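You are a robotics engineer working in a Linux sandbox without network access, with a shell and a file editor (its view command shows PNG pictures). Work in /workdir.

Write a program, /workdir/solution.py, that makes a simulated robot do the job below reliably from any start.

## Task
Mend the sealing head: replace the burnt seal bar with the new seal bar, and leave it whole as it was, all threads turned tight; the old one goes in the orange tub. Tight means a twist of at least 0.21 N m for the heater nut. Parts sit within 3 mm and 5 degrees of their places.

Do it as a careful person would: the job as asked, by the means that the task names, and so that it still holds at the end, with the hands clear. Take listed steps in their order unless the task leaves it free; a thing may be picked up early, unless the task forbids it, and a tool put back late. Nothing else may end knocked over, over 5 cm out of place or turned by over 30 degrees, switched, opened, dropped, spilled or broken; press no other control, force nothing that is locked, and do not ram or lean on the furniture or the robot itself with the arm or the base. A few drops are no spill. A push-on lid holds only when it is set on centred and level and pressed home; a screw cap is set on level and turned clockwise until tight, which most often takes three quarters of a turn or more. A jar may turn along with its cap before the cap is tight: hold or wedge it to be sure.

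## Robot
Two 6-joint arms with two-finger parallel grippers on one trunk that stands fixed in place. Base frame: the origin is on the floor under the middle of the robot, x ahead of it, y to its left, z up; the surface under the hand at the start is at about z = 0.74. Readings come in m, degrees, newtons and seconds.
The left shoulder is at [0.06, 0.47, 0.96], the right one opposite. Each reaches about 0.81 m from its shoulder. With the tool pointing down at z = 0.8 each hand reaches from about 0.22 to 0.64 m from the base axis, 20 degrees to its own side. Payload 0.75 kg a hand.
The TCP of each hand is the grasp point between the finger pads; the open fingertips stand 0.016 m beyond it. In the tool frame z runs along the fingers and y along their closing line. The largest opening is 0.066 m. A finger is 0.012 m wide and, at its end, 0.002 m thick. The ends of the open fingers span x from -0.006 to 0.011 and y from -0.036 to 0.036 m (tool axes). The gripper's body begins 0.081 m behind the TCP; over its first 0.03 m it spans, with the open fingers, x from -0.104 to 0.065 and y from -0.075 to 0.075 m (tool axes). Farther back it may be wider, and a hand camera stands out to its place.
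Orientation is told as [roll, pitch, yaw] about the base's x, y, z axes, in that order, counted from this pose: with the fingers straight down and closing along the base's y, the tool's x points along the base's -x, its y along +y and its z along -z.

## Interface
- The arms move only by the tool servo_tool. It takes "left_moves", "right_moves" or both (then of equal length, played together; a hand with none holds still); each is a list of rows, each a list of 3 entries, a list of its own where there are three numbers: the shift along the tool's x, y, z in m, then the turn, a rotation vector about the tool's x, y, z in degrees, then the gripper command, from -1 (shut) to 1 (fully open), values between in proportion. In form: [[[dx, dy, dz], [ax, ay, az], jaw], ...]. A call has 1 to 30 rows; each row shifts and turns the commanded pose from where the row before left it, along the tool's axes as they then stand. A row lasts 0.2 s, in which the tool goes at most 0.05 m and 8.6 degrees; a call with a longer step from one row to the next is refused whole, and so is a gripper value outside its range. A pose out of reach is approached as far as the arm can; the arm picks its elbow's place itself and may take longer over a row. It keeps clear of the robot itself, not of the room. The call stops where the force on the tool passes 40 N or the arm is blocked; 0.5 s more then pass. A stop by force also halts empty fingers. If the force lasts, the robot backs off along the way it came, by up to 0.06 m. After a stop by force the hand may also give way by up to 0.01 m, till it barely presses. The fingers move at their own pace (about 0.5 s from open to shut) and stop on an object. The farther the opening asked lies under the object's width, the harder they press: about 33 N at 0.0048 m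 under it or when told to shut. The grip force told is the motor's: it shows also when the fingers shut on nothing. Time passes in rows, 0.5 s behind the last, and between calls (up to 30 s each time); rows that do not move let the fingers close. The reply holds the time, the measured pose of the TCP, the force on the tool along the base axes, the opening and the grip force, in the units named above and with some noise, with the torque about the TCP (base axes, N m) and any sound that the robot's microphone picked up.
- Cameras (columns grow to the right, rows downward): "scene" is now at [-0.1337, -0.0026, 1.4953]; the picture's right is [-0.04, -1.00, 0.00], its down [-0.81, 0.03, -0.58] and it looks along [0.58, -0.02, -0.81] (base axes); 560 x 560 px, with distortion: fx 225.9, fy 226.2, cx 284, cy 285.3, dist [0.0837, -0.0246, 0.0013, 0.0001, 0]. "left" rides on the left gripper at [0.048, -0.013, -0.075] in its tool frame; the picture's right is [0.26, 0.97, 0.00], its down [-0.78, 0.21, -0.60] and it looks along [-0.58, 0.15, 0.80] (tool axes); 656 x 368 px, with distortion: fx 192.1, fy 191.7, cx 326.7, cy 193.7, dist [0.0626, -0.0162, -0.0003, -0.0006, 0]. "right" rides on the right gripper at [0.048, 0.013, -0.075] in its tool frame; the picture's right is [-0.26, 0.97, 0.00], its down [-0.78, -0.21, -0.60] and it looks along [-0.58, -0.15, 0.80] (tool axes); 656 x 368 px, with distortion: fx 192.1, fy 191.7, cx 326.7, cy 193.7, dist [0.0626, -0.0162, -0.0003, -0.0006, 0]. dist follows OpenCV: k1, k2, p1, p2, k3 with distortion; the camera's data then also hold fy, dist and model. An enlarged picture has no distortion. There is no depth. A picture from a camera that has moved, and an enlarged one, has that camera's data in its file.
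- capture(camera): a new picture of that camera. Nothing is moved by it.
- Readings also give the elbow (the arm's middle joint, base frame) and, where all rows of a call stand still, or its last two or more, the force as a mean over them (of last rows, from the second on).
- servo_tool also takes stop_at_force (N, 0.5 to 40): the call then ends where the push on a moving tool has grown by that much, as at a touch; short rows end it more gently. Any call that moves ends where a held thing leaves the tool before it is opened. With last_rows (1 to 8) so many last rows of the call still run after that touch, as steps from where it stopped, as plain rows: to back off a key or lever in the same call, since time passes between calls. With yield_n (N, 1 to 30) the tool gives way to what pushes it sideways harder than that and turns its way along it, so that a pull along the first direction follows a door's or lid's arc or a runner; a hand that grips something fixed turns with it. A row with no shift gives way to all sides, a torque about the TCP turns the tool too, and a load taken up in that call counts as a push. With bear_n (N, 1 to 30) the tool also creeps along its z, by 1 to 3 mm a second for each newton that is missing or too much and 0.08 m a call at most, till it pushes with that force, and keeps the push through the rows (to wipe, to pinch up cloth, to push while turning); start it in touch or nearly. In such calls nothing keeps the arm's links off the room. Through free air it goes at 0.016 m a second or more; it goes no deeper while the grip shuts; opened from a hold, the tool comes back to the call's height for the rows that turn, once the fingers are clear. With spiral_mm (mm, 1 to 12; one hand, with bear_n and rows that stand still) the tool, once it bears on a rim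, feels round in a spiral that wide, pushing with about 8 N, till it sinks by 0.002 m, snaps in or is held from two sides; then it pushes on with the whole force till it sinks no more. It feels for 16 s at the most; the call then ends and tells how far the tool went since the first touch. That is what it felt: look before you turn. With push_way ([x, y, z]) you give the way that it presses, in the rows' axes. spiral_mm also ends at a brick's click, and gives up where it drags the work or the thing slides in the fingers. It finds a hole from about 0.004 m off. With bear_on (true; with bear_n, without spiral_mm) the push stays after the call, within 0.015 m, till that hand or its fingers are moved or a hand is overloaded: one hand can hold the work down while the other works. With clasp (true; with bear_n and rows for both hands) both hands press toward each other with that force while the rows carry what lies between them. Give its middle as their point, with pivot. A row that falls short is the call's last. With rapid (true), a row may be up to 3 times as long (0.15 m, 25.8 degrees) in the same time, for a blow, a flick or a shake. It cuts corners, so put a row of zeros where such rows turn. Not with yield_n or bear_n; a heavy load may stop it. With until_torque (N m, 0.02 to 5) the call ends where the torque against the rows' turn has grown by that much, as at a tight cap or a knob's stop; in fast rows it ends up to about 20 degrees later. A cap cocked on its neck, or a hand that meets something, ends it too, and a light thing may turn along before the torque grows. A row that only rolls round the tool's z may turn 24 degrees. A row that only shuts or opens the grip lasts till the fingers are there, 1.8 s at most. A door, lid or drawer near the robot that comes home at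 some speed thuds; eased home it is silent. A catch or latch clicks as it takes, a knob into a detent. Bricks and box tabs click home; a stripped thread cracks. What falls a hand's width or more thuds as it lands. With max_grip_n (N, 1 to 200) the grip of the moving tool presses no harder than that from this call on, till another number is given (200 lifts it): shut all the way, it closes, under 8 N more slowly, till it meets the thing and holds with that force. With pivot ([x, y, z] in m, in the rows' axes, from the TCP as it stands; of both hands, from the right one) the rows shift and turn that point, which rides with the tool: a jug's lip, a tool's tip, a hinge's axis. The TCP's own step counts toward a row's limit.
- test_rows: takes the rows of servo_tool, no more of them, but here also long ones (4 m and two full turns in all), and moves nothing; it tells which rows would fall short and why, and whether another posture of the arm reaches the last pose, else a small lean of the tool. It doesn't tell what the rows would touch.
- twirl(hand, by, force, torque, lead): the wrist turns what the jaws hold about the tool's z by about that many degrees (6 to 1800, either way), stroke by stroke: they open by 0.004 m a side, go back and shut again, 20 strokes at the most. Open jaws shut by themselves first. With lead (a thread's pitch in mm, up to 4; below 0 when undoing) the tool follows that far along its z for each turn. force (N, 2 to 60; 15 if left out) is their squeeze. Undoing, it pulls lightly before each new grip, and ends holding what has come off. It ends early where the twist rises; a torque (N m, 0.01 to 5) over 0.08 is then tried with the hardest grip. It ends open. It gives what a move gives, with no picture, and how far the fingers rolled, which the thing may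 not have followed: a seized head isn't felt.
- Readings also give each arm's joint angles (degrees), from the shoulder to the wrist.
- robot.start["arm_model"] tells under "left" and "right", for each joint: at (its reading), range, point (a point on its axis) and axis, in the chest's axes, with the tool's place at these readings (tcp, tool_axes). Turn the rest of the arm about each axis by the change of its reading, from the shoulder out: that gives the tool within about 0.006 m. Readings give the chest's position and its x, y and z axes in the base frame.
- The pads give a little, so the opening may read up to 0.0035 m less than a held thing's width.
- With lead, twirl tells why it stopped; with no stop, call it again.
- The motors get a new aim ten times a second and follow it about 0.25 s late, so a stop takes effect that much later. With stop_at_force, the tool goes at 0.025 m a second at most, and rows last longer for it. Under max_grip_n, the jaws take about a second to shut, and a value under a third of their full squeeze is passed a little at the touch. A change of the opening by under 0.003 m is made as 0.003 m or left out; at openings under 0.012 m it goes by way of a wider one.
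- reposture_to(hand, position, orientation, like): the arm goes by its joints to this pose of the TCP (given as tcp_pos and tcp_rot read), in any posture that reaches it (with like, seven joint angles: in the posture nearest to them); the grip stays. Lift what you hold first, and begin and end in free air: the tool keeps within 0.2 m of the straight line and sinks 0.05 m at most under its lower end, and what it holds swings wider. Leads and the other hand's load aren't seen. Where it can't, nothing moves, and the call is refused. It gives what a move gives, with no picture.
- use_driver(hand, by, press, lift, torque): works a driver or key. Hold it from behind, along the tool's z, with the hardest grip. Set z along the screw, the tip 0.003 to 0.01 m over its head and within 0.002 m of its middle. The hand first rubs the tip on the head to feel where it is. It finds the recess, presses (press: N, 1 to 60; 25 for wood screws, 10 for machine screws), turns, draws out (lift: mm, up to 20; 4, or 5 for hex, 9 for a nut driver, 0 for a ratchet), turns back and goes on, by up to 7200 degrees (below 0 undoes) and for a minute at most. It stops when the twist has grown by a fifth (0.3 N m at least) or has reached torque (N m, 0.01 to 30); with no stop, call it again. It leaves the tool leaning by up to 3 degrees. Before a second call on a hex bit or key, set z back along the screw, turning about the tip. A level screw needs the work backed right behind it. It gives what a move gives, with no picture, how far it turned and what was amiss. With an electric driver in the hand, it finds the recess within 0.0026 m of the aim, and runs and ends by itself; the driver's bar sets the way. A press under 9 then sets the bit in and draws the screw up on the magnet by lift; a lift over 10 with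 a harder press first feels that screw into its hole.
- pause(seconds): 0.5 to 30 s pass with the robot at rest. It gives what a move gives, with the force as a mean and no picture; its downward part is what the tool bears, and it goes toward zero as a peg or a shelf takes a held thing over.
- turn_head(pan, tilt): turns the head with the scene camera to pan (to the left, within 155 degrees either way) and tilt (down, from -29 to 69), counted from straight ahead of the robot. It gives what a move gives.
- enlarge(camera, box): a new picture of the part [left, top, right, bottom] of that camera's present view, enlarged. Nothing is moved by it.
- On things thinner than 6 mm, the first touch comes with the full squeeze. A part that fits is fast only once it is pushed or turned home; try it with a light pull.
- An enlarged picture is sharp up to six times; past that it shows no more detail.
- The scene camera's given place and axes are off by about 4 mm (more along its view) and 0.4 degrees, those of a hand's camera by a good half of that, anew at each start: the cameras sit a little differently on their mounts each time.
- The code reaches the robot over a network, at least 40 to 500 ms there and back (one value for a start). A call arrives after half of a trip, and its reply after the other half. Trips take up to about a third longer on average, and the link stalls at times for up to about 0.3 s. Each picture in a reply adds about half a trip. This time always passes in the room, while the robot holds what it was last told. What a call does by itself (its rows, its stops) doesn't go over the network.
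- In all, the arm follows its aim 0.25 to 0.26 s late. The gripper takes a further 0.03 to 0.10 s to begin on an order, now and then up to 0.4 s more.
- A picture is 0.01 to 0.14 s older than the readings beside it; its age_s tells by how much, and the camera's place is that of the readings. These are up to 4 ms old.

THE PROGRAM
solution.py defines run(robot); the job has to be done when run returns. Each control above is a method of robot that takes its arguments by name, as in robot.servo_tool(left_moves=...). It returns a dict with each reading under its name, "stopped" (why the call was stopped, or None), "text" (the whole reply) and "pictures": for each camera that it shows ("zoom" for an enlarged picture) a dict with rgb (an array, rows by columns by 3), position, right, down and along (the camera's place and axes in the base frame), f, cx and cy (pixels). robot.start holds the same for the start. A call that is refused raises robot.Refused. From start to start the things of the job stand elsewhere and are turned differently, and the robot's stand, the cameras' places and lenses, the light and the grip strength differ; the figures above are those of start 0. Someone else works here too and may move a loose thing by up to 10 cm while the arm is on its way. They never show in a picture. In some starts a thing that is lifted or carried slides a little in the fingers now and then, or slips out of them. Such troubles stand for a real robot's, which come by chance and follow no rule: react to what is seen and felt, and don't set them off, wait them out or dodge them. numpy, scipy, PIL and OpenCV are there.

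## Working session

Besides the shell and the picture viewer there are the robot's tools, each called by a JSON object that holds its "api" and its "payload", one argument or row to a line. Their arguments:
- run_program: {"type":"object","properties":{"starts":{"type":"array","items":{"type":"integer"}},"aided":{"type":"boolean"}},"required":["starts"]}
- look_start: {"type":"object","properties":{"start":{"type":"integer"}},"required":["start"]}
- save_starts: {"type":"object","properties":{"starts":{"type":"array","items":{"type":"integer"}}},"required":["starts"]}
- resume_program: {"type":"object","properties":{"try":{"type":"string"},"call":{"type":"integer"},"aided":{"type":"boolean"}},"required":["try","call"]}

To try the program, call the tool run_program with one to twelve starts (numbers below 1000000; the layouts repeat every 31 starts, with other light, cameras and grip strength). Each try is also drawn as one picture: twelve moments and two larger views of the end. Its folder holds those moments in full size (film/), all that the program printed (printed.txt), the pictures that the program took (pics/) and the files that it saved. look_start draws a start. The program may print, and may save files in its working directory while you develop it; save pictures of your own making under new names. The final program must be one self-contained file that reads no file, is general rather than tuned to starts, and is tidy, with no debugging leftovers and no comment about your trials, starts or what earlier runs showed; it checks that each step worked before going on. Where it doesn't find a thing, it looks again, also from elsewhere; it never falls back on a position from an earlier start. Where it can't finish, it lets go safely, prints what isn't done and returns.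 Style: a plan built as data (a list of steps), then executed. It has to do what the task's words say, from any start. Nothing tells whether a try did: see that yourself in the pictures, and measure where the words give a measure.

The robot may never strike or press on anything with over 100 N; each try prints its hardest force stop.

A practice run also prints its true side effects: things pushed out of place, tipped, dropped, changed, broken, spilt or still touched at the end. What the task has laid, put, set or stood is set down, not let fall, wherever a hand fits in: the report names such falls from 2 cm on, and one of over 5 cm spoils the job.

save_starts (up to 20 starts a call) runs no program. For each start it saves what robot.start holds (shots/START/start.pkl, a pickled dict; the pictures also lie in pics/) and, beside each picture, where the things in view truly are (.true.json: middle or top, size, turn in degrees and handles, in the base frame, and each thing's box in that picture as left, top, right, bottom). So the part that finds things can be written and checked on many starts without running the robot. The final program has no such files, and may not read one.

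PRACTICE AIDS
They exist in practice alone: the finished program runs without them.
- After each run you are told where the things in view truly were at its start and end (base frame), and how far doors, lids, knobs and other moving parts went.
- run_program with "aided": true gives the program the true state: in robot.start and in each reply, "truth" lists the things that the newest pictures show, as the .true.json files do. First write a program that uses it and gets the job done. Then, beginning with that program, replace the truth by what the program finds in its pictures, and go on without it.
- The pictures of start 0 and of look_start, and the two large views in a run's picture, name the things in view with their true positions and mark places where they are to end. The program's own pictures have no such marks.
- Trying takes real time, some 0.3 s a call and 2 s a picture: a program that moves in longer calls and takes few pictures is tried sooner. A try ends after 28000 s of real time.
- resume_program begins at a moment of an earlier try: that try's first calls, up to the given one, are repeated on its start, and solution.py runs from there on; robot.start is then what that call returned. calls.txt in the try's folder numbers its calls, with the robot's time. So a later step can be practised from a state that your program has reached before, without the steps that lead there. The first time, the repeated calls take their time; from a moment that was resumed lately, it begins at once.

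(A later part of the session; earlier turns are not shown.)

```bash
cd /workdir; cat > dev/kin.py <<'E'
import numpy as np, pickle, time
from scipy.spatial.transform import Rotation as Rot
D=np.diag([-1.,1,-1])
IDX=[0,1,3,4,5,6]
def Rof(rpy): return Rot.from_euler('xyz',rpy,degrees=True).as_matrix()@D
def rpy_of(R): return Rot.from_matrix(R@D).as_euler('xyz',degrees=True)
def pose(p,R):
    T=np.eye(4);T[:3,:3]=R;T[:3,3]=p;return T
def inv(T):
    return pose(-T[:3,:3].T@T[:3,3],T[:3,:3].T)
def rv(R): return Rot.from_matrix(R).as_rotvec()
def rm(v): return Rot.from_rotvec(v).as_matrix()
def read_pose(r,h): return pose(r[h+'_tcp_pos'],Rof(r[h+'_tcp_rot']))
def read_q(r,h): return np.radians(np.array(r[h+'_joint angles'])[IDX])
class Kin:
    def __init__(s,start,h):
        m=start['arm_model'][h]; c=np.array(start['chest position'])
        s.at=np.radians(np.array(m['at'])[IDX]); s.pt=np.array(m['point'])[IDX]+c
        s.ax=np.array(m['axis'])[IDX]; s.ax/=np.linalg.norm(s.ax,axis=1)[:,None]
        s.T0=pose(np.array(m['tcp'])+c,Rot.from_matrix(np.array(m['tool_axes']).T).as_matrix())
        s.rng=np.radians(np.array(m['range'])[IDX])
    def fk(s,q,jac=False):
        T=np.eye(4);P=[];A=[]
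        for i in range(6):
            P.append(T[:3,:3]@s.pt[i]+T[:3,3]);A.append(T[:3,:3]@s.ax[i])
            R=rm(s.ax[i]*(q[i]-s.at[i]));T=T@pose(s.pt[i]-R@s.pt[i],R)
        T=T@s.T0
        if not jac: return T
        J=np.array([np.r_[np.cross(a,T[:3,3]-p),a] for p,a in zip(P,A)]).T
        return T,J
    def ik(s,T,q):
        q=np.array(q,float)
        for i in range(60):
            F,J=s.fk(q,True)
            e=np.r_[T[:3,3]-F[:3,3],rv(T[:3,:3]@F[:3,:3].T)]
            if np.abs(e).max()<1e-7: break
            d=np.linalg.solve(J.T@J+1e-6*np.eye(6),J.T@e)
            q+=d*min(1,0.3/np.abs(d).max())
        return q
def rows_to(A,B,jaw,step=0.03,ang=8):
    v=rv(A[:3,:3].T@B[:3,:3]);d=B[:3,3]-A[:3,3]
    n=int(max(1,np.ceil(np.linalg.norm(d)/step),np.ceil(np.degrees(np.linalg.norm(v))/ang)))
    rows=[];R=A[:3,:3]
    for i in range(n):
        rows.append([list(map(float,R.T@d/n)),list(map(float,np.degrees(v)/n)),jaw])
        R=R@rm(v/n)
    return rows
E
cat > dev/t1.py <<'E'
import sys;sys.path.insert(0,'/workdir/dev')
from kin import *
np.set_printoptions(precision=2,suppress=True,linewidth=200)
s=pickle.load(open('shots/0/start.pkl','rb'))
L=pickle.load(open('runs/004_start0/log.pkl','rb'))
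K=Kin(s,'left')
C=read_pose(s,'left')
for n,kw,r in L[1:-2]:
    for row in kw.get('left_moves',[]):
        C=C@pose(row[0],rm(np.radians(row[1])))
    q=read_q(r,'left');T=read_pose(r,'left')
    F,J=K.fk(q,True)
    q2=K.ik(T,q);qc=K.ik(C,q)
    tau=J.T@np.r_[r['left_contact_force'],r['left_wrist_torque']]
    print((F[:3,3]-T[:3,3])*1000,np.degrees(qc-q),tau,(C[:3,3]-T[:3,3])*1000)
E
python3 dev/t1.py
```

```text
[-0.4  -0.42 -0.02] [ 0.27  0.33 -0.04  0.   -0.15  0.02] [-0.12  1.12  3.19 -0.05  2.39  0.02] [-2.  -2.5 -3. ]
[ 0.3  -0.02  0.6 ] [ 0.27  0.33  0.06  0.   -0.15  0.02] [-0.06  0.76  2.38 -0.04  1.86  0.  ] [-1.6 -1.8 -2.9]
[ 0.23  0.25 -0.25] [ 0.27  0.23  0.06  0.   -0.15  0.02] [-0.53  0.41  1.97 -0.22  1.67  0.05] [-1.6 -1.6 -2.8]
[0.52 0.06 0.27] [ 0.27  0.23  0.16  0.   -0.15  0.02] [0.34 0.58 1.89 0.14 1.47 0.03] [-1.6 -1.5 -2.8]
[-0.32 -0.24 -0.48] [ 0.17  0.13  0.16  0.   -0.15  0.02] [-0.25 -0.02  1.34 -0.09  1.29  0.05] [-1.7 -1.2 -2.6]
[-0.22 -0.24 -0.28] [ 0.17 -0.13  0.65  0.   -0.37  0.02] [-0.06 -0.94 -1.24 -0.06 -0.64 -0.01] [-2.31 -0.49 -2.4 ]
[-0.36 -0.2  -0.35] [ 0.17 -0.39  0.73  0.   -0.49  0.02] [-0.22 -1.3  -1.65 -0.05 -0.79  0.03] [-2.21 -0.69 -0.4 ]
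[-0.37  0.1  -0.35] [ 0.17 -0.65  0.6   0.   -0.5   0.02] [-0.27 -1.27 -1.81 -0.12 -0.96  0.01] [-1.62 -0.98  2.7 ]
[-0.13  0.06 -0.48] [ 0.17 -0.91  0.87  0.   -0.61  0.02] [-0.55 -1.18 -2.07 -0.17 -1.23  0.02] [-1.73 -0.67  3.6 ]
[-0.22  0.15  0.21] [ 0.17 -1.07  0.94  0.   -0.72  0.02] [ 0.31 -0.9  -2.13  0.15 -1.45  0.04] [-1.64 -0.76  5.4 ]
[0.02 0.01 0.38] [ 0.17 -0.81  0.27  0.   -0.41  0.02] [-0.15  0.47  0.07 -0.04 -0.12 -0.  ] [-0.33 -1.97  6.6 ]
[-0.08  0.11  0.18] [ 0.17 -0.55 -0.2   0.   -0.2   0.02] [-0.27  1.3   1.93 -0.1   1.11  0.  ] [ 0.28 -2.58  6.4 ]
[0.11 0.42 0.41] [ 0.17 -0.29  0.23  0.   -0.29  0.02] [-0.27  1.43  2.8  -0.14  1.83 -0.01] [-0.81 -0.99  2.  ]
[ 0.24  0.3  -0.09] [ 0.17 -0.13  0.05  0.   -0.07  0.02] [-0.06  1.55  3.17 -0.02  2.12  0.01] [-0.81 -0.99  0.9 ]
[-0.24 -0.37  0.3 ] [ 0.07  0.13  0.06  0.   -0.05  0.02] [0.4  1.61 3.26 0.15 2.16 0.02] [-0.9 -0.7 -1.3]
[-0.39 -0.01  0.36] [ 0.07  0.4  -0.13  0.   -0.13  0.02] [-0.17  1.12  2.9  -0.03  2.11  0.02] [-0.49 -0.91 -2.8 ]
[-0.33 -0.17 -0.07] [ 0.07  0.37 -0.02  0.   -0.1   0.02] [-0.47  0.89  2.94 -0.21  2.28 -0.03] [-0.79 -0.71 -3.5 ]
[-0.03 -0.17 -0.23] [ 0.07  0.35 -0.03  0.   -0.17  0.02] [-0.08  1.06  2.99 -0.05  2.25  0.  ] [-0.28 -0.92 -3.4 ]
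[ 0.05 -0.25  0.35] [ 0.07  0.28  0.11  0.   -0.24  0.02] [0.16 1.24 3.03 0.07 2.2  0.03] [-0.38 -0.82 -2.9 ]
[-0.19 -0.01  0.43] [ 0.07  0.21  0.25  0.   -0.31  0.02] [0.33 0.9  2.39 0.13 1.78 0.02] [-0.78 -0.42 -2.9 ]
[ 0.18 -0.18  0.09] [ 0.07  0.05  0.08  0.   -0.08  0.02] [-0.15  1.24  2.32 -0.07  1.51  0.03] [-0.38 -0.62 -0.8 ]
[-0.17 -0.23  0.32] [ 0.07 -0.01 -0.1   0.   -0.05  0.02] [-0.18  1.41  2.39 -0.09  1.5  -0.01] [-0.28 -1.12  0.9 ]
[-0.04  0.04  0.22] [ 0.07 -0.07  0.12  0.   -0.11  0.02] [ 0.25  1.65  2.95  0.05  1.93 -0.02] [-0.58 -0.42  0.2 ]
[ 0.24 -0.14  0.64] [ 0.07 -0.01  0.5   0.   -0.45  0.02] [0.32 0.94 1.92 0.12 1.43 0.03] [-0.58 -0.32 -1.9 ]
[ 0.03 -0.14  0.64] [ 0.07  0.05  0.78  0.   -0.58  0.02] [-0.3  -1.08 -0.3  -0.11  0.42  0.03] [-1.28  0.18 -3.9 ]
[-0.04 -0.06  0.5 ] [ 0.07  0.11  0.85  0.   -0.51  0.02] [ 0.   -1.14 -0.57 -0.01  0.15 -0.  ] [-1.78  0.68 -5.  ]
[ 0.11  0.19 -0.26] [ 0.07  0.08  0.61  0.   -0.54  0.02] [ 0.   -1.87 -1.27 -0.01 -0.11 -0.04] [-0.88  0.18 -4.2 ]
[ 0.16  0.24 -0.28] [ 0.07  0.15  0.77  0.   -0.57  0.02] [-0.14 -1.78 -0.83 -0.05  0.23 -0.02] [-1.28  0.68 -5.7 ]
[0.09 0.01 0.37] [ 0.07  0.12  1.03  0.   -0.7   0.02] [-0.62 -1.39 -0.66 -0.22  0.2   0.  ] [-1.78  0.88 -6.1 ]
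[0.35 0.25 0.63] [ 0.07  0.19  1.08  0.   -0.72  0.02] [-0.24 -1.43 -0.99 -0.07 -0.1   0.01] [-1.68  1.28 -6.8 ]
[ 0.26  0.14 -0.02] [ 0.07  0.17  0.83  0.   -0.54  0.02] [-0.12 -1.22 -0.83 -0.04 -0.04 -0.  ] [-1.48  0.88 -5.9 ]
```

```bash
cd /workdir; cat > dev/t2.py <<'E'
import sys;sys.path.insert(0,'/workdir/dev')
from kin import *
import json,cv2
np.set_printoptions(precision=4,suppress=True,linewidth=200)
c=json.load(open('runs/004_start0/pics/041_zoom.json'))
H=pose([0.4437,0.085,0.74],Rot.from_euler('z',-135,degrees=True).as_matrix())
Tc=pose(c['position'],np.array([c['right'],c['down'],c['along']]).T)
P=np.array([[-.085,-.048,.022],[-.085,.048,.022],[.085,.048,.022],[.054,0,.078],[-.054,0,.078]])
X=(inv(Tc)@H@np.c_[P,np.ones(len(P))].T)[:3].T
print(X[:,:2]/X[:,2:]*c['f']+[c['cx'],c['cy']])
uv=np.array([[545,84],[453,254],[173,171],[203,122],[464,205]],float)
Kc=np.array([[c['f'],0,c['cx']],[0,c['f'],c['cy']],[0,0,1]])
M=inv(Tc)@H
ok,r,t=cv2.solvePnP(P,uv,Kc,None,rv(M[:3,:3]).copy(),M[:3,3].copy(),True)
M2=pose(t.ravel(),rm(r.ravel()))
print(cv2.projectPoints(P,r,t,Kc,None)[0].reshape(-1,2)-uv)
Tt=H@inv(M2)
print(Tt[:3,3]-Tc[:3,3],np.degrees(rv(Tt[:3,:3]@Tc[:3,:3].T)))
tcp=np.r_[0.4476,0.082,0.8999,1]
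print((Tt@inv(Tc)@tcp-tcp))
E
python3 dev/t2.py
```

```text
[[535.9658  64.4472]
 [445.1621 246.3735]
 [150.6591 173.1215]
 [184.7645 117.0621]
 [458.8753 191.8634]]
[[ 1.9619 -0.8953]
 [-1.4541  1.3129]
 [-1.2434  0.6926]
 [ 1.8439  0.4574]
 [-1.825  -1.1111]]
[-0.0012  0.0065  0.0064] [-2.9191  1.9737  1.3562]
[-0.0032  0.0037  0.0062  0.    ]
```

```bash
cd /workdir; cat > dev/exp.py <<'E'
import sys,os;sys.path.insert(0,'/workdir/dev')
from kin import *
import cv2
np.set_printoptions(precision=2,suppress=True,linewidth=200)
def Rz(d): return Rot.from_euler('z',d,degrees=True).as_matrix()
class X:
    def __init__(s,robot,start=None):
        s.robot=robot;s.log=[];s.st=start or robot.start;s.r=robot.start
        s.K={h:Kin(s.st,h) for h in('left','right')}
        s.C={h:read_pose(robot.start,h) for h in s.K};s.jaw={h:1. for h in s.K}
    def call(s,name,**kw):
        r=getattr(s.robot,name)(**kw)
        if 'left_tcp_pos' in r: s.r=r
        s.log.append((name,kw,r,{h:c.copy() for h,c in s.C.items()},s.r))
        return r
    def save(s): pickle.dump(s.log,open('log.pkl','wb'))
    def go(s,h,T,jaw=None,step=0.03,ang=8,still=0,**kw):
        if jaw is not None: s.jaw[h]=jaw
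        rows=rows_to(s.C[h],T,s.jaw[h],step,ang)+[[[0,0,0],[0,0,0],s.jaw[h]]]*still
        s.C[h]=T.copy()
        for i in range(0,len(rows),30):
            r=s.call('servo_tool',**{h+'_moves':rows[i:i+30]},**kw)
            if r['stopped']: print('STOP',r['stopped']);break
        return r
    def show(s,h,tag=''):
        r=s.r;print(tag,r['time_s'],r[h+'_tcp_pos'],r[h+'_tcp_rot'],r[h+'_contact_force'],r[h+'_wrist_torque'],r[h+'_grip_width'],r[h+'_grasp_force'],r['stopped'])
    def zoom_on(s,h,pts,pad=15):
        c=s.call('capture',camera=h)['pictures'][h]
        R=np.array([c['right'],c['down'],c['along']]);Xc=(np.array(pts)-c['position'])@R.T
        Km=np.array([[c['f'],0,c['cx']],[0,c['fy'],c['cy']],[0,0,1]])
        uv=cv2.projectPoints(Xc,np.zeros(3),np.zeros(3),Km,np.array(c['dist']))[0].reshape(-1,2)
        hh,ww=c['rgb'].shape[:2]
        lo=np.clip(uv.min(0)-pad,0,[ww-20,hh-20]);hi=np.clip(uv.max(0)+pad,lo+20,[ww,hh])
        return s.call('enlarge',camera=h,box=[int(lo[0]),int(lo[1]),int(hi[0]),int(hi[1])])
def thing(r,name): return [t for t in r['truth'] if t['name']==name and 'centre' in t]
def head_pose(r):
    t=thing(r,'head carrier')[0];return pose([*t['centre'][:2],0.74],Rz(t['yaw']))
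BOX=np.array([[x,y,z] for x in(-.085,.085) for y in(-.048,.048) for z in(0,.022)]+[[x,0,.08] for x in(-.07,.07)])
def ap(T,P): return np.asarray(P)@T[:3,:3].T+T[:3,3]
E
cat > solution.py <<'E'
import sys;sys.path.insert(0,'/workdir/dev')
from exp import *
def run(robot):
    x=X(robot);H=head_pose(robot.start);c=H[:3,3]
    x.go('right',pose([0.30,-0.40,1.0],Rof([0,0,0])))
    h='left'
    for yaw in (-45,0,45,90,45,0,-45,-90,-135,-180,-135,-90):
        x.go(h,pose([c[0],c[1],0.90],Rof([0,0,yaw])));x.show(h);x.zoom_on(h,ap(H,BOX))
    for d,rpy in (([0,0,.86],[0,0,-45]),([-.03,.03,.87],[0,0,-45]),([.03,-.03,.87],[0,0,-45]),([-.06,.06,.85],[0,0,-45]),([-.04,.04,.85],[0,-20,-45]),([-.07,.07,.81],[0,-30,-45]),([-.06,.06,.90],[0,0,-45]),([0.03,.05,.88],[0,0,-100]),([0.06,.06,.86],[0,-20,-135]),([0.06,.06,.95],[0,0,-45]),([-0.1,.0,.95],[0,0,0]),([-0.15,.1,.9],[0,0,0]),([-0.15,.2,.9],[0,0,-45]),([0,.25,.9],[0,0,-70]),([-0.1,.0,1.05],[0,0,0])):
        x.go(h,pose([c[0]+d[0],c[1]+d[1],d[2]],Rof(rpy)));x.show(h);x.zoom_on(h,ap(H,BOX))
    x.go(h,pose([c[0],c[1],0.90],Rof([0,0,-45])))
    K=x.K[h];q0=K.ik(x.C[h],read_q(x.r,h))
    for a in list(np.arange(0,2.01,.25))+list(np.arange(1.75,-2.01,-.25))+list(np.arange(-1.75,0.01,.25)):
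        x.go(h,K.fk(q0+np.radians(a)*np.array([1,-1,1,1,1,1])))
    x.save()
E
```

```text
(no output)
```

{"api": "run_program", "payload": {
  "starts": [0],
  "aided": true
}}

```text
start 0: the program ran to its end; ended at 138 s after 116 calls; force stops 0; side effects: none; picture: runs/005_start0/film.png
truly, at the start (base frame, m): head carrier middle [0.444, 0.085, 0.778], turned -135.0 degrees; new seal bar middle [0.374, 0.334, 0.758], turned -7.0 degrees; heater block middle [0.444, 0.085, 0.795], turned -135.0 degrees; heater nut middle [0.482, 0.123, 0.809], turned -135.0 degrees; heater nut middle [0.405, 0.047, 0.809], turned -135.0 degrees; burnt seal bar middle [0.444, 0.085, 0.772], turned -135.0 degrees; orange tub top [0.469, -0.193, 0.743], turned -61.0 degrees; orange tub middle [0.469, -0.193, 0.757], turned -61.0 degrees; repair kit board middle [0.397, 0.381, 0.744], turned -83.0 degrees; leaflet middle [0.72, 0.081, 0.873], turned -84.0 degrees
truly, at the end (base frame, m): head carrier middle [0.444, 0.085, 0.778], turned -135.0 degrees; new seal bar middle [0.374, 0.334, 0.758], turned -7.0 degrees; heater block middle [0.444, 0.085, 0.795], turned -135.0 degrees; heater nut middle [0.482, 0.123, 0.809], turned -135.0 degrees; heater nut middle [0.405, 0.047, 0.809], turned -135.0 degrees; burnt seal bar middle [0.444, 0.085, 0.772], turned -135.0 degrees; orange tub top [0.469, -0.193, 0.743], turned -61.0 degrees; leaflet middle [0.72, 0.081, 0.873], turned -84.0 degrees; orange tub middle [0.469, -0.193, 0.757], turned -61.0 degrees; repair kit board middle [0.397, 0.381, 0.744], turned -83.0 degrees
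8, 0.5] [-0.06, 0.0, -0.04] 0.066 0.1 None
 16.2 [0.4443, 0.0859, 0.898] [0.0, -0.3, 89.5] [0.1, 1.7, 0.5] [-0.01, 0.03, -0.02] 0.066 0.1 None
 19.8 [0.4444, 0.0858, 0.898] [0.2, -0.2, 45.5] [-4.5, 4.5, -0.4] [-0.07, -0.14, 0.02] 0.066 0.1 None
 23.3 [0.4445, 0.0855, 0.8981] [0.2, 0.0, 0.4] [-0.2, 0.9, 0.5] [0.03, -0.05, 0.01] 0.066 0.0 None
 26.7 [0.4445, 0.0855, 0.898] [0.1, 0.1, -44.5] [-0.5, 1.0, 0.7] [0.05, -0.05, -0.01] 0.066 0.1 None
 30.4 [0.4445, 0.0854, 0.8979] [-0.1, 0.1, -89.4] [-4.1, 6.0, -1.6] [-0.04, -0.11, 0.03] 0.066 0.0 None
 33.8 [0.4443, 0.0855, 0.8981] [-0.2, 0.0, -134.8] [-0.1, 0.3, 0.8] [0.02, -0.01, 0.03] 0.066 0.0 None
 37.2 [0.4444, 0.0855, 0.8981] [-0.2, -0.1, -179.5] [-3.1, 3.3, -1.2] [0.06, 0.01, 0.01] 0.066 0.0 None
 40.8 [0.4444, 0.0852, 0.8982] [-0.2, 0.0, -135.3] [-1.0, 0.1, 0.6] [-0.01, -0.01, -0.02] 0.066 0.1 None
 44.3 [0.4444, 0.0851, 0.8981] [-0.1, 0.1, -90.4] [0.5, -1.2, 2.1] [0.08, 0.07, 0.0] 0.066 0.0 None
 47.8 [0.4458, 0.0839, 0.8665] [0.1, -0.7, -45.3] [1.2, -1.5, 1.7] [0.12, 0.16, 0.01] 0.066 0.1 None
 50.6 [0.4131, 0.1167, 0.8538] [0.1, 1.7, -45.2] [7.9, -7.6, -1.4] [0.06, 0.17, -0.01] 0.066 0.0 None
 53.5 [0.475, 0.0542, 0.8738] [0.1, -0.5, -45.2] [-10.5, 10.4, -1.0] [-0.11, -0.03, -0.02] 0.066 0.2 None
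 56.8 [0.3835, 0.1461, 0.838] [0.1, 1.5, -45.2] [6.1, -7.1, -1.8] [0.1, 0.15, 0.02] 0.066 0.1 None
 59.6 [0.4023, 0.1277, 0.8377] [0.1, -18.2, -45.3] [5.3, -5.9, -2.6] [0.15, 0.05, -0.05] 0.066 0.0 None
 62.3 [0.3733, 0.1574, 0.8008] [0.2, -28.5, -45.3] [4.7, -4.2, -4.7] [0.08, 0.12, 0.0] 0.066 0.1 None
 65.3 [0.3841, 0.147, 0.902] [0.1, -0.9, -45.1] [-6.2, 4.9, -0.7] [-0.08, -0.05, -0.02] 0.066 0.0 None
 68.9 [0.4722, 0.1343, 0.8825] [0.2, -0.2, -99.7] [-8.5, 6.5, -0.7] [-0.09, -0.14, -0.02] 0.066 0.1 None
 72.4 [0.5035, 0.145, 0.8623] [0.0, -19.7, -134.8] [-11.1, 5.7, -0.7] [-0.05, -0.17, 0.06] 0.066 0.0 None
 77.1 [0.5041, 0.1465, 0.9476] [-0.4, 0.1, -45.2] [-8.1, 6.4, -2.2] [-0.13, -0.15, -0.02] 0.066 0.0 None
 80.6 [0.3454, 0.0852, 0.9358] [1.5, 1.0, -0.2] [5.7, -8.5, 0.2] [0.16, 0.2, 0.0] 0.066 0.2 None
 83.9 [0.2931, 0.1844, 0.8932] [1.1, 0.6, 0.0] [4.6, -6.4, -0.8] [0.13, 0.1, 0.0] 0.066 0.0 None
 87.4 [0.2929, 0.2829, 0.8958] [-0.2, 0.8, -44.8] [5.8, -4.1, -0.8] [0.14, 0.13, -0.03] 0.066 0.1 None
 91.1 [0.4411, 0.3351, 0.9027] [0.2, -0.7, -69.7] [-5.6, 2.1, -1.7] [-0.12, -0.18, -0.01] 0.066 0.1 None
 95.4 [0.3431, 0.0869, 1.052] [-0.3, -0.4, -0.1] [-6.0, 8.7, -3.6] [-0.12, -0.07, -0.01] 0.066 0.2 None
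```

```bash
cd /workdir; cat > dev/mont.py <<'E'
import sys
from PIL import Image,ImageDraw
def mont(files,out,cols=3,w=656,h=400,labels=None):
    rows=(len(files)+cols-1)//cols
    W=Image.new('RGB',(cols*w,rows*h))
    for i,f in enumerate(files):
        im=Image.open(f) if isinstance(f,str) else Image.fromarray(f)
        k=min(w/im.width,h/im.height);im=im.resize((int(im.width*k),int(im.height*k)),Image.LANCZOS)
        W.paste(im,((i%cols)*w,(i//cols)*h))
        lab=labels[i] if labels else (f.split('/')[-1] if isinstance(f,str) else str(i))
        ImageDraw.Draw(W).text(((i%cols)*w+3,(i//cols)*h+3),lab,fill=(255,255,0))
    W.save(out)
if __name__=='__main__':
    mont(sys.argv[5:],sys.argv[1],int(sys.argv[2]),int(sys.argv[3]),int(sys.argv[4]))
E
ls runs/005_start0/pics/*zoom.png | wc -l; python3 dev/mont.py dev/a.png 4 450 330 $(ls runs/005_start0/pics/*zoom.png | sed -n '1,4p;8,10p;13,21p')
cat > dev/t3.py <<'E'
import sys;sys.path.insert(0,'/workdir/dev')
from exp import *
s=pickle.load(open('shots/0/start.pkl','rb'))
L=pickle.load(open('runs/005_start0/log.pkl','rb'))
K=Kin(s,'left');qp=read_q(s,'left')
for n,kw,r,C,_ in L[1:]:
    if n!='servo_tool': continue
    q=read_q(r,'left');T=read_pose(r,'left');qc=K.ik(C['left'],q)
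    print(np.degrees(q).round(),np.degrees(qc-qp).round(1),np.degrees(qc-q));qp=qc
E
python3 dev/t3.py
```

```text
27
[45. 42. 56.  0. 82.  0.] [  5.1  37.3 -34.   -0.1  -3.7 -39.9] [ 0.27  0.53 -0.34  0.   -0.05 -0.28]
[45. 43. 55.  0. 82. 45.] [-0. -0.  0.  0. -0. 45.] [ 0.16 -0.07  0.47 -0.06 -0.26  0.21]
[45. 43. 55. -0. 82. 90.] [-0. -0.  0.  0. -0. 45.] [ 0.06 -0.09  0.1   0.15 -0.01  0.3 ]
[ 45.  43.  56.  -0.  82. 134.] [ 0.  -0.   0.  -0.  -0.1 45. ] [ 0.06 -0.21 -0.06  0.14  0.04  0.5 ]
[45. 43. 56. -0. 82. 90.] [ -0.    0.   -0.    0.    0.1 -45. ] [ 0.06 -0.19 -0.1   0.15  0.09 -0.5 ]
[45. 43. 55. -0. 82. 45.] [  0.   0.  -0.  -0.   0. -45.] [ 0.06 -0.17 -0.03  0.14  0.14 -0.39]
[45. 43. 55. -0. 82.  0.] [  0.   0.  -0.  -0.   0. -45.] [ 0.07 -0.17 -0.04  0.1   0.15 -0.48]
[ 45.  43.  55.  -0.  82. -44.] [  0.  -0.   0.  -0.  -0. -45.] [ 0.08 -0.18 -0.01  0.07  0.03 -0.57]
[ 45.  43.  55.  -0.  82. -90.] [  0.   -0.    0.   -0.   -0.1 -45. ] [ 0.08 -0.2   0.13  0.06 -0.13 -0.16]
[  45.   43.   55.   -0.   82. -134.] [ -0.  -0.   0.   0.  -0. -45.] [ 0.08 -0.32  0.17  0.07 -0.17 -0.47]
[ 45.  43.  55.  -0.  82. -90.] [ 0.  0. -0. -0.  0. 45.] [ 0.08 -0.3   0.23  0.06 -0.13  0.34]
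[ 45.  43.  55.  -0.  82. -45.] [-0.   0.  -0.   0.   0.1 45. ] [-0.02 -0.28  0.19  0.07 -0.07  0.43]
[45. 44. 59. -0. 76. -0.] [-0.   2.   4.1  0.  -6.1 45. ] [ 0.07  0.41  0.4   0.1  -0.16  0.32]
[45. 37. 75. -0. 70. -0.] [ 0.  -9.8 15.9 -0.  -6.1  0. ] [-0.02 -1.91  0.23  0.1   0.03  0.13]
[45. 58. 31. -0. 90. -0.] [ -0.   23.5 -44.    0.   20.5  -0. ] [-0.03  0.27  0.25  0.1  -0.07  0.12]
[45. 30. 90. -0. 62.  0.] [  0.  -29.5  58.7  -0.  -29.3   0. ] [-0.01 -1.8   0.59  0.1  -0.35  0.04]
[ 45.  25. 102.   0.  35.  -0.] [  0.   -5.2  11.7  -0.1 -26.5   0. ] [ 0.09 -1.58  0.37 -0.05 -0.65  0.39]
[ 45.  22. 121.  -0.   8.   0.] [  0.   -3.   19.8  -0.4 -26.8   0.4] [ 0.11 -1.34  0.47  0.08 -0.68  0.36]
[45. 24. 88. -0. 68. -0.] [ -0.    4.1 -35.1   0.4  61.1  -0.4] [ 0.09  0.94 -1.08  0.1   0.99  0.14]
[ 39.  40.  63.   0.  76. -61.] [ -6.1  16.  -23.8  -0.    7.8 -61.1] [-0.11  0.56 -0.62 -0.04  0.29 -0.46]
[  30.   50.   50.   19.   85. -108.] [ -9.6  10.1 -12.6  19.3   8.4 -47.3] [-0.16  0.34 -0.05  0.26 -0.1  -0.37]
[36. 44. 44.  0. 92. -9.] [  6.9  -6.9  -6.6 -19.3   7.7  99.5] [ 0.2   0.12 -0.66 -0.3   0.39  0.45]
[54. 28. 74. -0. 80. 53.] [ 17.4 -18.2  31.5   0.  -13.3  62.4] [ 0.07 -2.05  0.53  0.14 -0.25  0.32]
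[ 51.  11. 110.  -0.  61.  51.] [ -3.  -16.4  35.1   0.  -18.7  -3. ] [-0.31 -1.31  0.43  0.24 -0.29 -0.37]
[ 39.  -2. 125.   0.  57.  -6.] [-12.3 -11.8  15.3  -0.   -3.5 -57.2] [-0.38 -1.02  0.28 -0.1  -0.11 -0.52]
[ 19.  15. 102.   0.  63. -51.] [-19.   18.2 -24.7  -0.    6.5 -43.9] [ 0.07  1.05 -0.98 -0.44  0.56 -0.06]
[54. 24. 58. -0. 98. 54.] [ 34.2   9.6 -44.3   0.1  34.7 104.2] [-0.03  0.91 -1.05  0.24  0.57  0.03]
[45. 42. 56. -0. 82.  1.] [ -8.5  17.3  -1.1  -0.  -16.2 -53.5] [-0.23  0.23 -0.14  0.2  -0.15 -0.68]
[45. 42. 55. -0. 82.  0.] [ 0. -0.  0.  0. -0. -0.] [-0.13  0.03  0.06  0.2  -0.15 -0.28]
[45. 42. 55.  0. 82.  0.] [ 0.2 -0.3  0.3  0.2  0.2  0.2] [ 0.12 -0.22  0.31  0.25  0.2  -0.03]
[45. 43. 56.  0. 82.  0.] [ 0.3 -0.3  0.3  0.2  0.2  0.3] [ 0.27 -0.57  0.36  0.    0.15  0.22]
[46. 42. 56.  0. 82.  0.] [ 0.3 -0.3  0.3  0.3  0.2  0.3] [ 0.32 -0.72  0.01  0.25  0.4   0.27]
[46. 42. 56.  1. 83.  1.] [ 0.2 -0.3  0.3  0.2  0.2  0.2] [ 0.07 -0.97  0.26  0.3   0.05  0.12]
[46. 42. 56.  1. 83.  1.] [ 0.3 -0.3  0.3  0.2  0.2  0.2] [ 0.02 -1.22  0.11  0.45  0.3   0.07]
[46. 42. 56.  1. 83.  1.] [ 0.3 -0.3  0.3  0.2  0.2  0.3] [ 0.07 -1.47  0.36  0.4   0.25  0.22]
[47. 42. 57.  1. 84.  2.] [ 0.2 -0.2  0.2  0.3  0.3  0.2] [ 0.02 -1.72  0.31  0.45  0.3   0.27]
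[47. 42. 57.  2. 84.  2.] [ 0.3 -0.3  0.3  0.3  0.2  0.2] [ 0.17 -1.87  0.16  0.2   0.45  0.12]
[47. 42. 57.  2. 84.  2.] [-0.3  0.3 -0.3 -0.3 -0.2 -0.2] [-0.08 -1.62 -0.09 -0.05  0.1  -0.13]
[47. 42. 57.  2. 84.  2.] [-0.2  0.3 -0.3 -0.3 -0.2 -0.2] [-0.03 -1.37 -0.34 -0.1   0.15 -0.08]
[46. 42. 57.  2. 84.  1.] [-0.3  0.2 -0.2 -0.2 -0.3 -0.3] [-0.08 -1.12 -0.09 -0.25 -0.1  -0.13]
[46. 42. 56.  1. 83.  1.] [-0.2  0.3 -0.3 -0.3 -0.2 -0.2] [-0.13 -0.77  0.06 -0.2  -0.25 -0.28]
[46. 42. 56.  1. 83.  1.] [-0.2  0.3 -0.3 -0.3 -0.2 -0.2] [-0.08 -0.62  0.21 -0.05 -0.2   0.07]
[46. 42. 56.  0. 83.  1.] [-0.3  0.3 -0.3 -0.2 -0.2 -0.3] [-0.13 -0.37  0.16  0.   -0.35 -0.08]
[46. 42. 56.  0. 83.  0.] [-0.2  0.3 -0.3 -0.3 -0.2 -0.2] [-0.18 -0.12  0.01 -0.05 -0.5  -0.23]
[45. 42. 56.  0. 82.  0.] [-0.3  0.2 -0.2 -0.2 -0.3 -0.3] [-0.23  0.13 -0.14 -0.1  -0.35 -0.38]
[45. 42. 55. -0. 82.  0.] [-0.2  0.2 -0.2 -0.2 -0.3 -0.2] [-0.28  0.38 -0.29 -0.15 -0.1  -0.43]
[45. 43. 55. -0. 82. -0.] [-0.3  0.3 -0.3 -0.2 -0.2 -0.3] [-0.13  0.13  0.06 -0.3  -0.35 -0.28]
[45. 43. 55. -1. 82. -1.] [-0.2  0.2 -0.2 -0.3 -0.3 -0.2] [-0.28  0.28 -0.09  0.05 -0.3  -0.13]
[44. 44. 54. -1. 82. -1.] [-0.3  0.2 -0.2 -0.3 -0.3 -0.2] [-0.13  0.03  0.46 -0.1  -0.55  0.02]
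[44. 44. 53. -1. 82. -1.] [-0.3  0.2 -0.2 -0.2 -0.3 -0.3] [-0.08 -0.22  0.71 -0.15 -0.8  -0.03]
[44. 44. 54. -1. 81. -1.] [-0.2  0.3 -0.3 -0.2 -0.2 -0.3] [-0.03  0.03  0.26 -0.3  -0.25 -0.18]
[44. 44. 54. -2. 81. -2.] [-0.2  0.2 -0.2 -0.3 -0.3 -0.2] [-0.18  0.28  0.01 -0.05 -0.2  -0.23]
[43. 44. 53. -2. 81. -2.] [-0.3  0.3 -0.3 -0.2 -0.2 -0.3] [-0.13  0.03  0.36 -0.3  -0.45 -0.28]
[43. 44. 53. -2. 81. -2.] [ 0.3 -0.3  0.3  0.2  0.2  0.3] [ 0.12 -0.22  0.61  0.05 -0.2  -0.03]
[43. 44. 53. -2. 81. -2.] [ 0.3 -0.3  0.3  0.3  0.2  0.2] [ 0.17 -0.47  0.66  0.3  -0.05  0.12]
[44. 44. 54. -2. 81. -1.] [ 0.3 -0.3  0.3  0.2  0.2  0.3] [ 0.12 -0.72  0.21  0.25  0.2   0.17]
[44. 44. 54. -1. 81. -1.] [ 0.3 -0.3  0.3  0.2  0.2  0.3] [ 0.07 -0.97  0.46  0.3  -0.05  0.12]
[44. 44. 54. -1. 82. -1.] [ 0.3 -0.3  0.3  0.2  0.2  0.3] [ 0.22 -1.22  0.51 -0.05 -0.1   0.27]
[44. 44. 54. -1. 82. -1.] [ 0.3 -0.3  0.3  0.3  0.2  0.3] [ 0.07 -1.37  0.46  0.2   0.15  0.32]
[45. 44. 55. -0. 82. -0.] [ 0.2 -0.2  0.2  0.3  0.3  0.2] [ 0.12 -1.62  0.31  0.15  0.2  -0.03]
[45. 44. 55. -0. 82.  0.] [ 0.3 -0.3  0.3  0.3  0.2  0.2] [ 0.07 -1.87  0.46  0.2  -0.35  0.02]
```

View /workdir/dev/a.png

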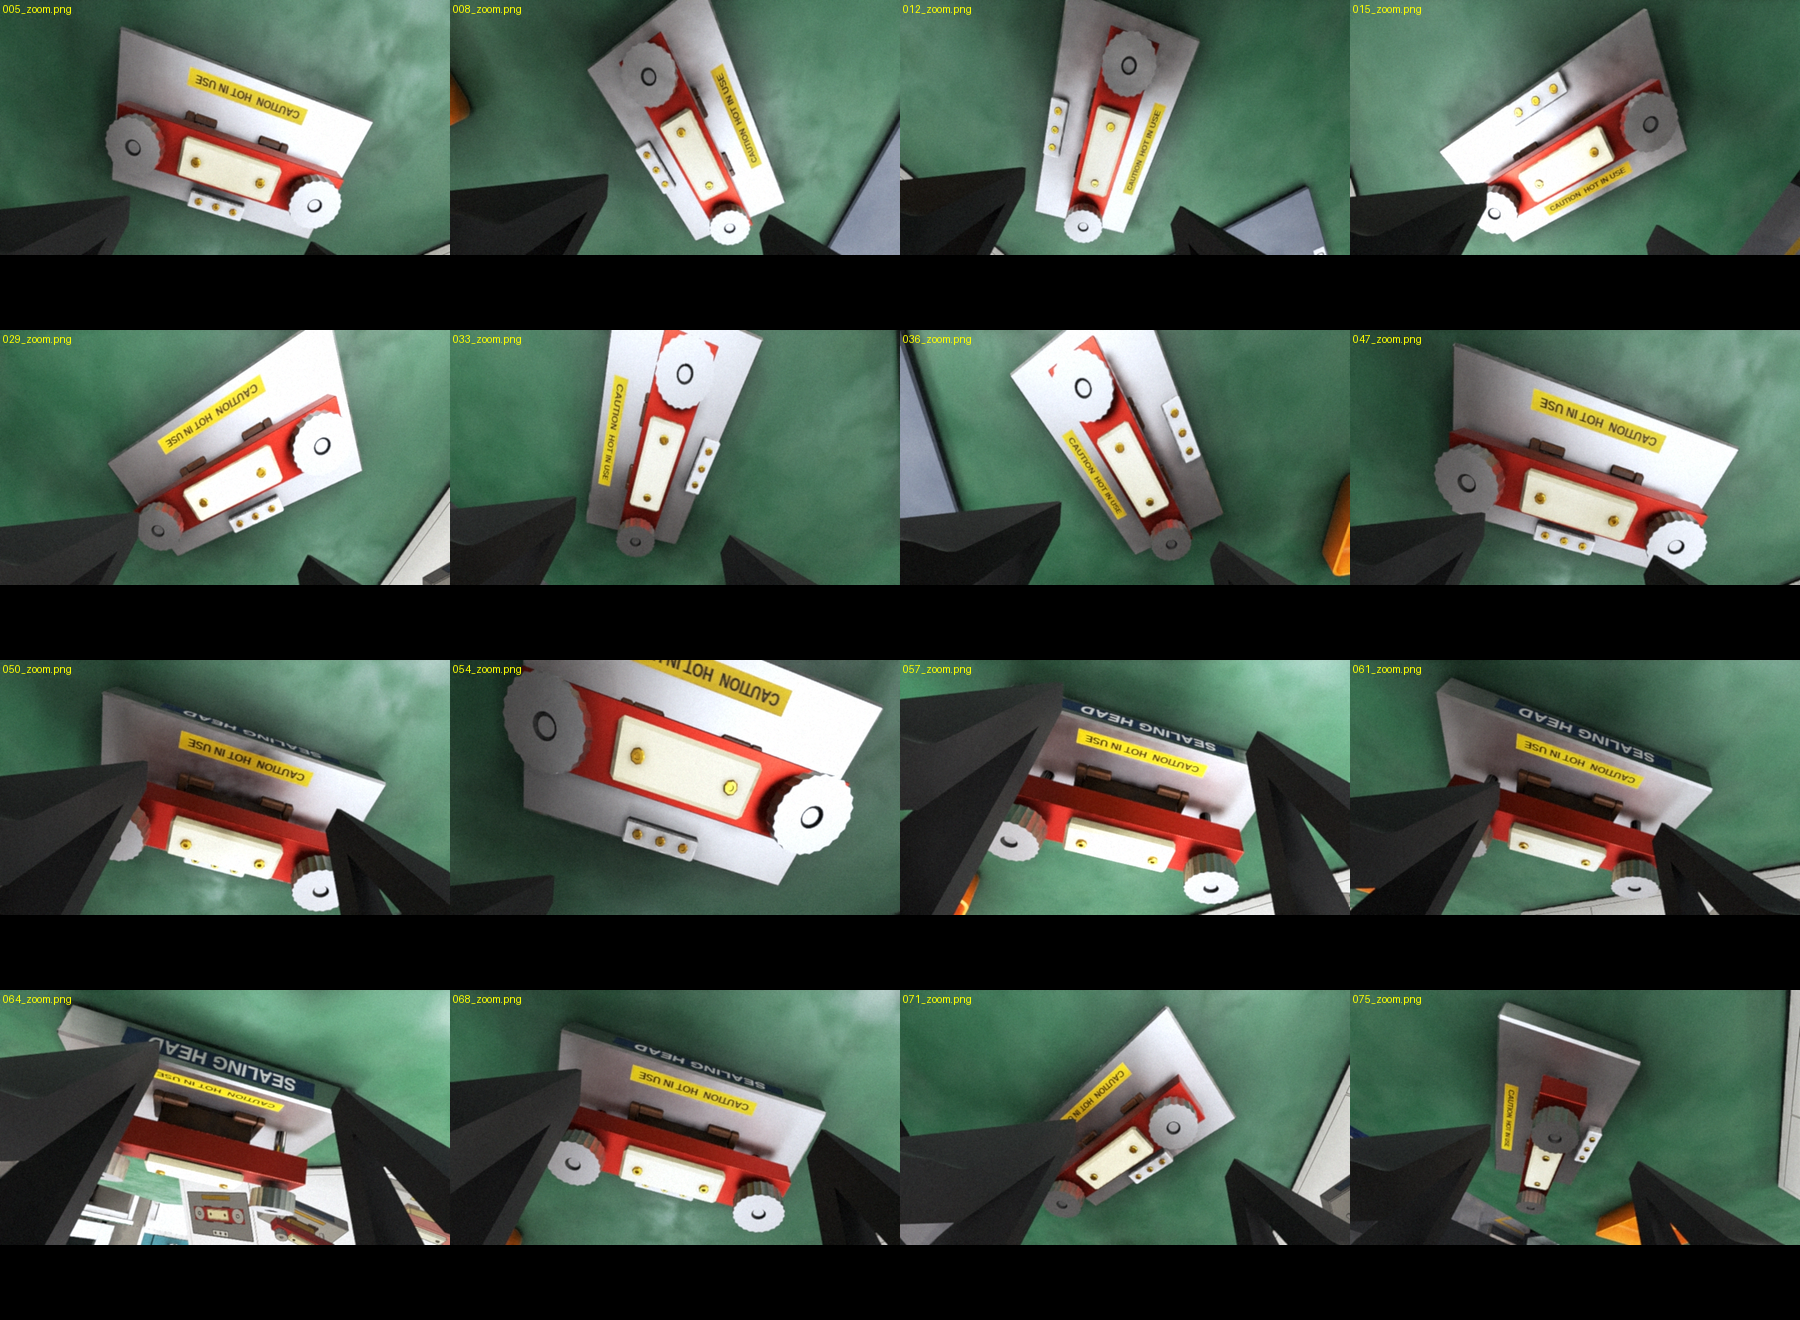

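```bash
cd /workdir; cat > dev/vis.py <<'E'
import numpy as np, cv2
from kin import *
def ap(T,P): return np.asarray(P,float)@T[:3,:3].T+T[:3,3]
class View:
    def __init__(s,p):
        s.rgb=np.asarray(p['rgb']);s.h,s.w=s.rgb.shape[:2]
        R=Rot.from_matrix(np.array([p['right'],p['down'],p['along']]).T).as_matrix()
        s.T=pose(p['position'],R);s.f=np.array([p['f'],p.get('fy',p['f'])]);s.c=np.array([p['cx'],p['cy']])
        s.dist=np.array(p['dist'],float) if p.get('dist') is not None else np.zeros(5)
        s.ch={}
    def proj(s,X):
        n=X[...,:2]/np.maximum(X[...,2:],1e-3)
        if s.dist.any():
            k1,k2,p1,p2,k3=s.dist;x,y=n[...,0],n[...,1];r=np.minimum(x*x+y*y,4.5)
            g=1+r*(k1+r*(k2+r*k3))
            n=np.stack([x*g+2*p1*x*y+p2*(r+2*x*x),y*g+p1*(r+2*y*y)+2*p2*x*y],-1)
        return n*s.f+s.c
    def rays(s,uv):
        uv=np.asarray(uv,float).reshape(-1,2);n=(uv-s.c)/s.f
        if s.dist.any():
            for i in range(12): n=n+(uv-s.proj(np.c_[n,np.ones(len(n))]))/s.f*0.9
        return np.c_[n,np.ones(len(n))]
def rectify(v,M,z,ext=(0.1,0.06),res=1e-4):
    xs=np.arange(-ext[0],ext[0],res);ys=np.arange(ext[1],-ext[1],-res)
    X,Y=np.meshgrid(xs,ys);uv=v.proj(ap(M,np.stack([X,Y,X*0+z],-1))).astype(np.float32)
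    return cv2.remap(v.rgb,uv[...,0],uv[...,1],cv2.INTER_CUBIC)
E
cat > dev/t4.py <<'E'
import sys;sys.path.insert(0,'/workdir/dev')
from exp import *
from vis import *
from PIL import Image
L=pickle.load(open('runs/005_start0/log.pkl','rb'))
Z=[View(r['pictures']['zoom']) for n,kw,r,C,_ in L if n=='enlarge']
for i in (7,12,14): Image.fromarray(Z[i].rgb).resize((1312,746),Image.LANCZOS).save(f'dev/z{i}.png')
print([round(z.f[0]) for z in Z],Z[0].rgb.shape)
E
python3 dev/t4.py
```

```text
[416, 369, 355, 387, 355, 364, 409, 387, 353, 364, 355, 385, 387, 435, 427, 447, 372, 419, 552, 364, 338, 495, 448, 421, 680, 690, 554] (373, 656, 3)
```

View /workdir/dev/z12.png

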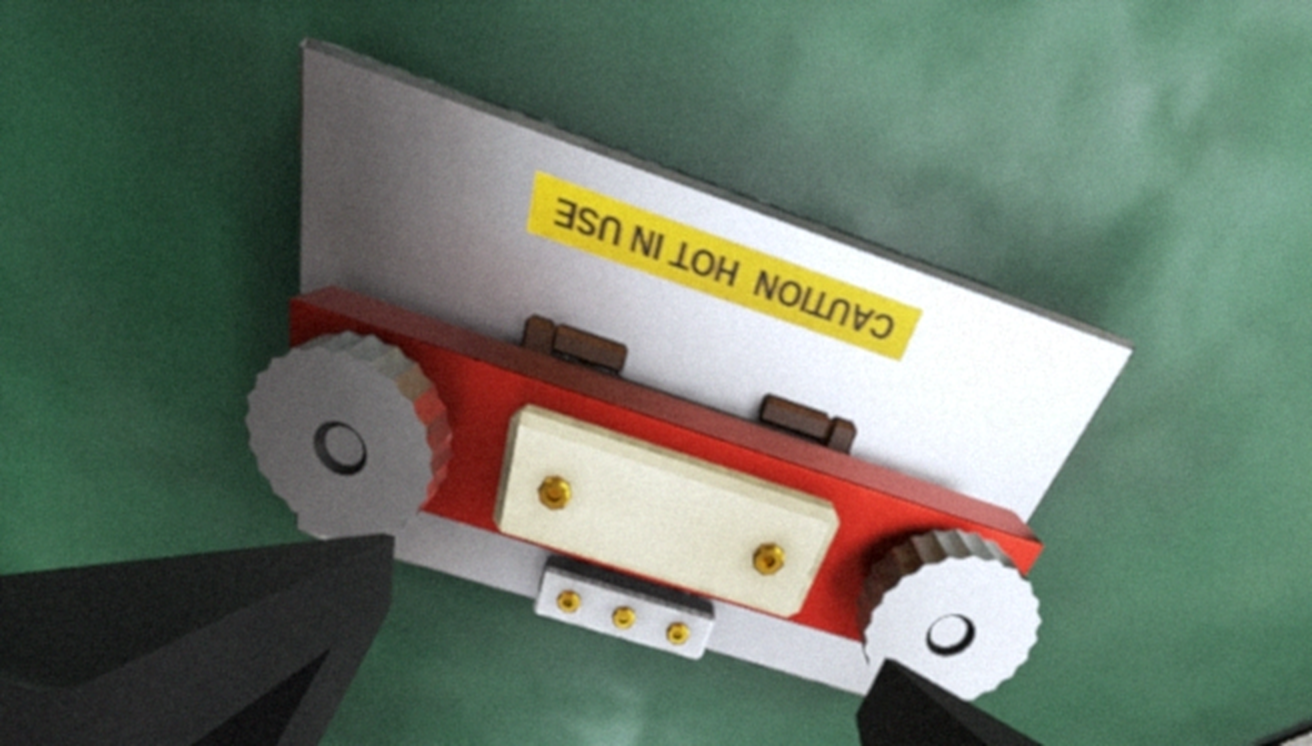

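```bash
cd /workdir; cat > dev/t5.py <<'E'
import sys;sys.path.insert(0,'/workdir/dev')
from exp import *
from vis import *
from PIL import Image,ImageDraw
L=pickle.load(open('runs/005_start0/log.pkl','rb'))
Z=[View(r['pictures']['zoom']) for n,kw,r,C,_ in L if n=='enlarge']
v=Z[12]
H=pose([0.4437,0.085,0.74],Rz(-135))
P=np.array([[.085,-.048,.0215],[-.085,-.048,.0215],[.054,0,.078],[-.054,0,.078],[.07,-.015,.06],[-.07,-.015,.06],[.07,-.015,.042],[-.07,-.015,.042]])
uv=(np.array([[304,42],[1133,348],[340,447],[951,634],[291,300],[1041,543],[332,286],[1008,512]],float)+.5)/2-.5
Kc=np.array([[v.f[0],0,v.c[0]],[0,v.f[1],v.c[1]],[0,0,1]])
M=inv(v.T)@H
ok,r,t=cv2.solvePnP(P,uv,Kc,None,rv(M[:3,:3]).copy(),M[:3,3].copy(),True)
M=pose(t.ravel(),rm(r.ravel()));print(v.proj(ap(M,P))-uv)
ims=[]
for z in(.022,.068):
    im=Image.fromarray(rectify(v,M,z,res=1.25e-4,ext=(0.1,0.055 if z<.03 else .025)));d=ImageDraw.Draw(im)
    for x in range(-100,101,10): d.line([(800+x*8,0),(800+x*8,im.height)],fill=(0,0,255) if x else (255,0,255))
    for y in range(-50,51,10): d.line([(0,im.height/2-y*8),(1600,im.height/2-y*8)],fill=(0,0,255) if y else (255,0,255))
    ims.append(np.array(im))
Image.fromarray(np.vstack(ims)).save('dev/a.png')
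E
python3 dev/t5.py
```

```text
[[-1.45  0.46]
 [ 0.01  0.52]
 [ 0.99 -0.23]
 [-1.33 -0.6 ]
 [-0.   -0.81]
 [ 0.18  0.66]
 [ 0.26  0.33]
 [ 1.45 -0.16]]
```

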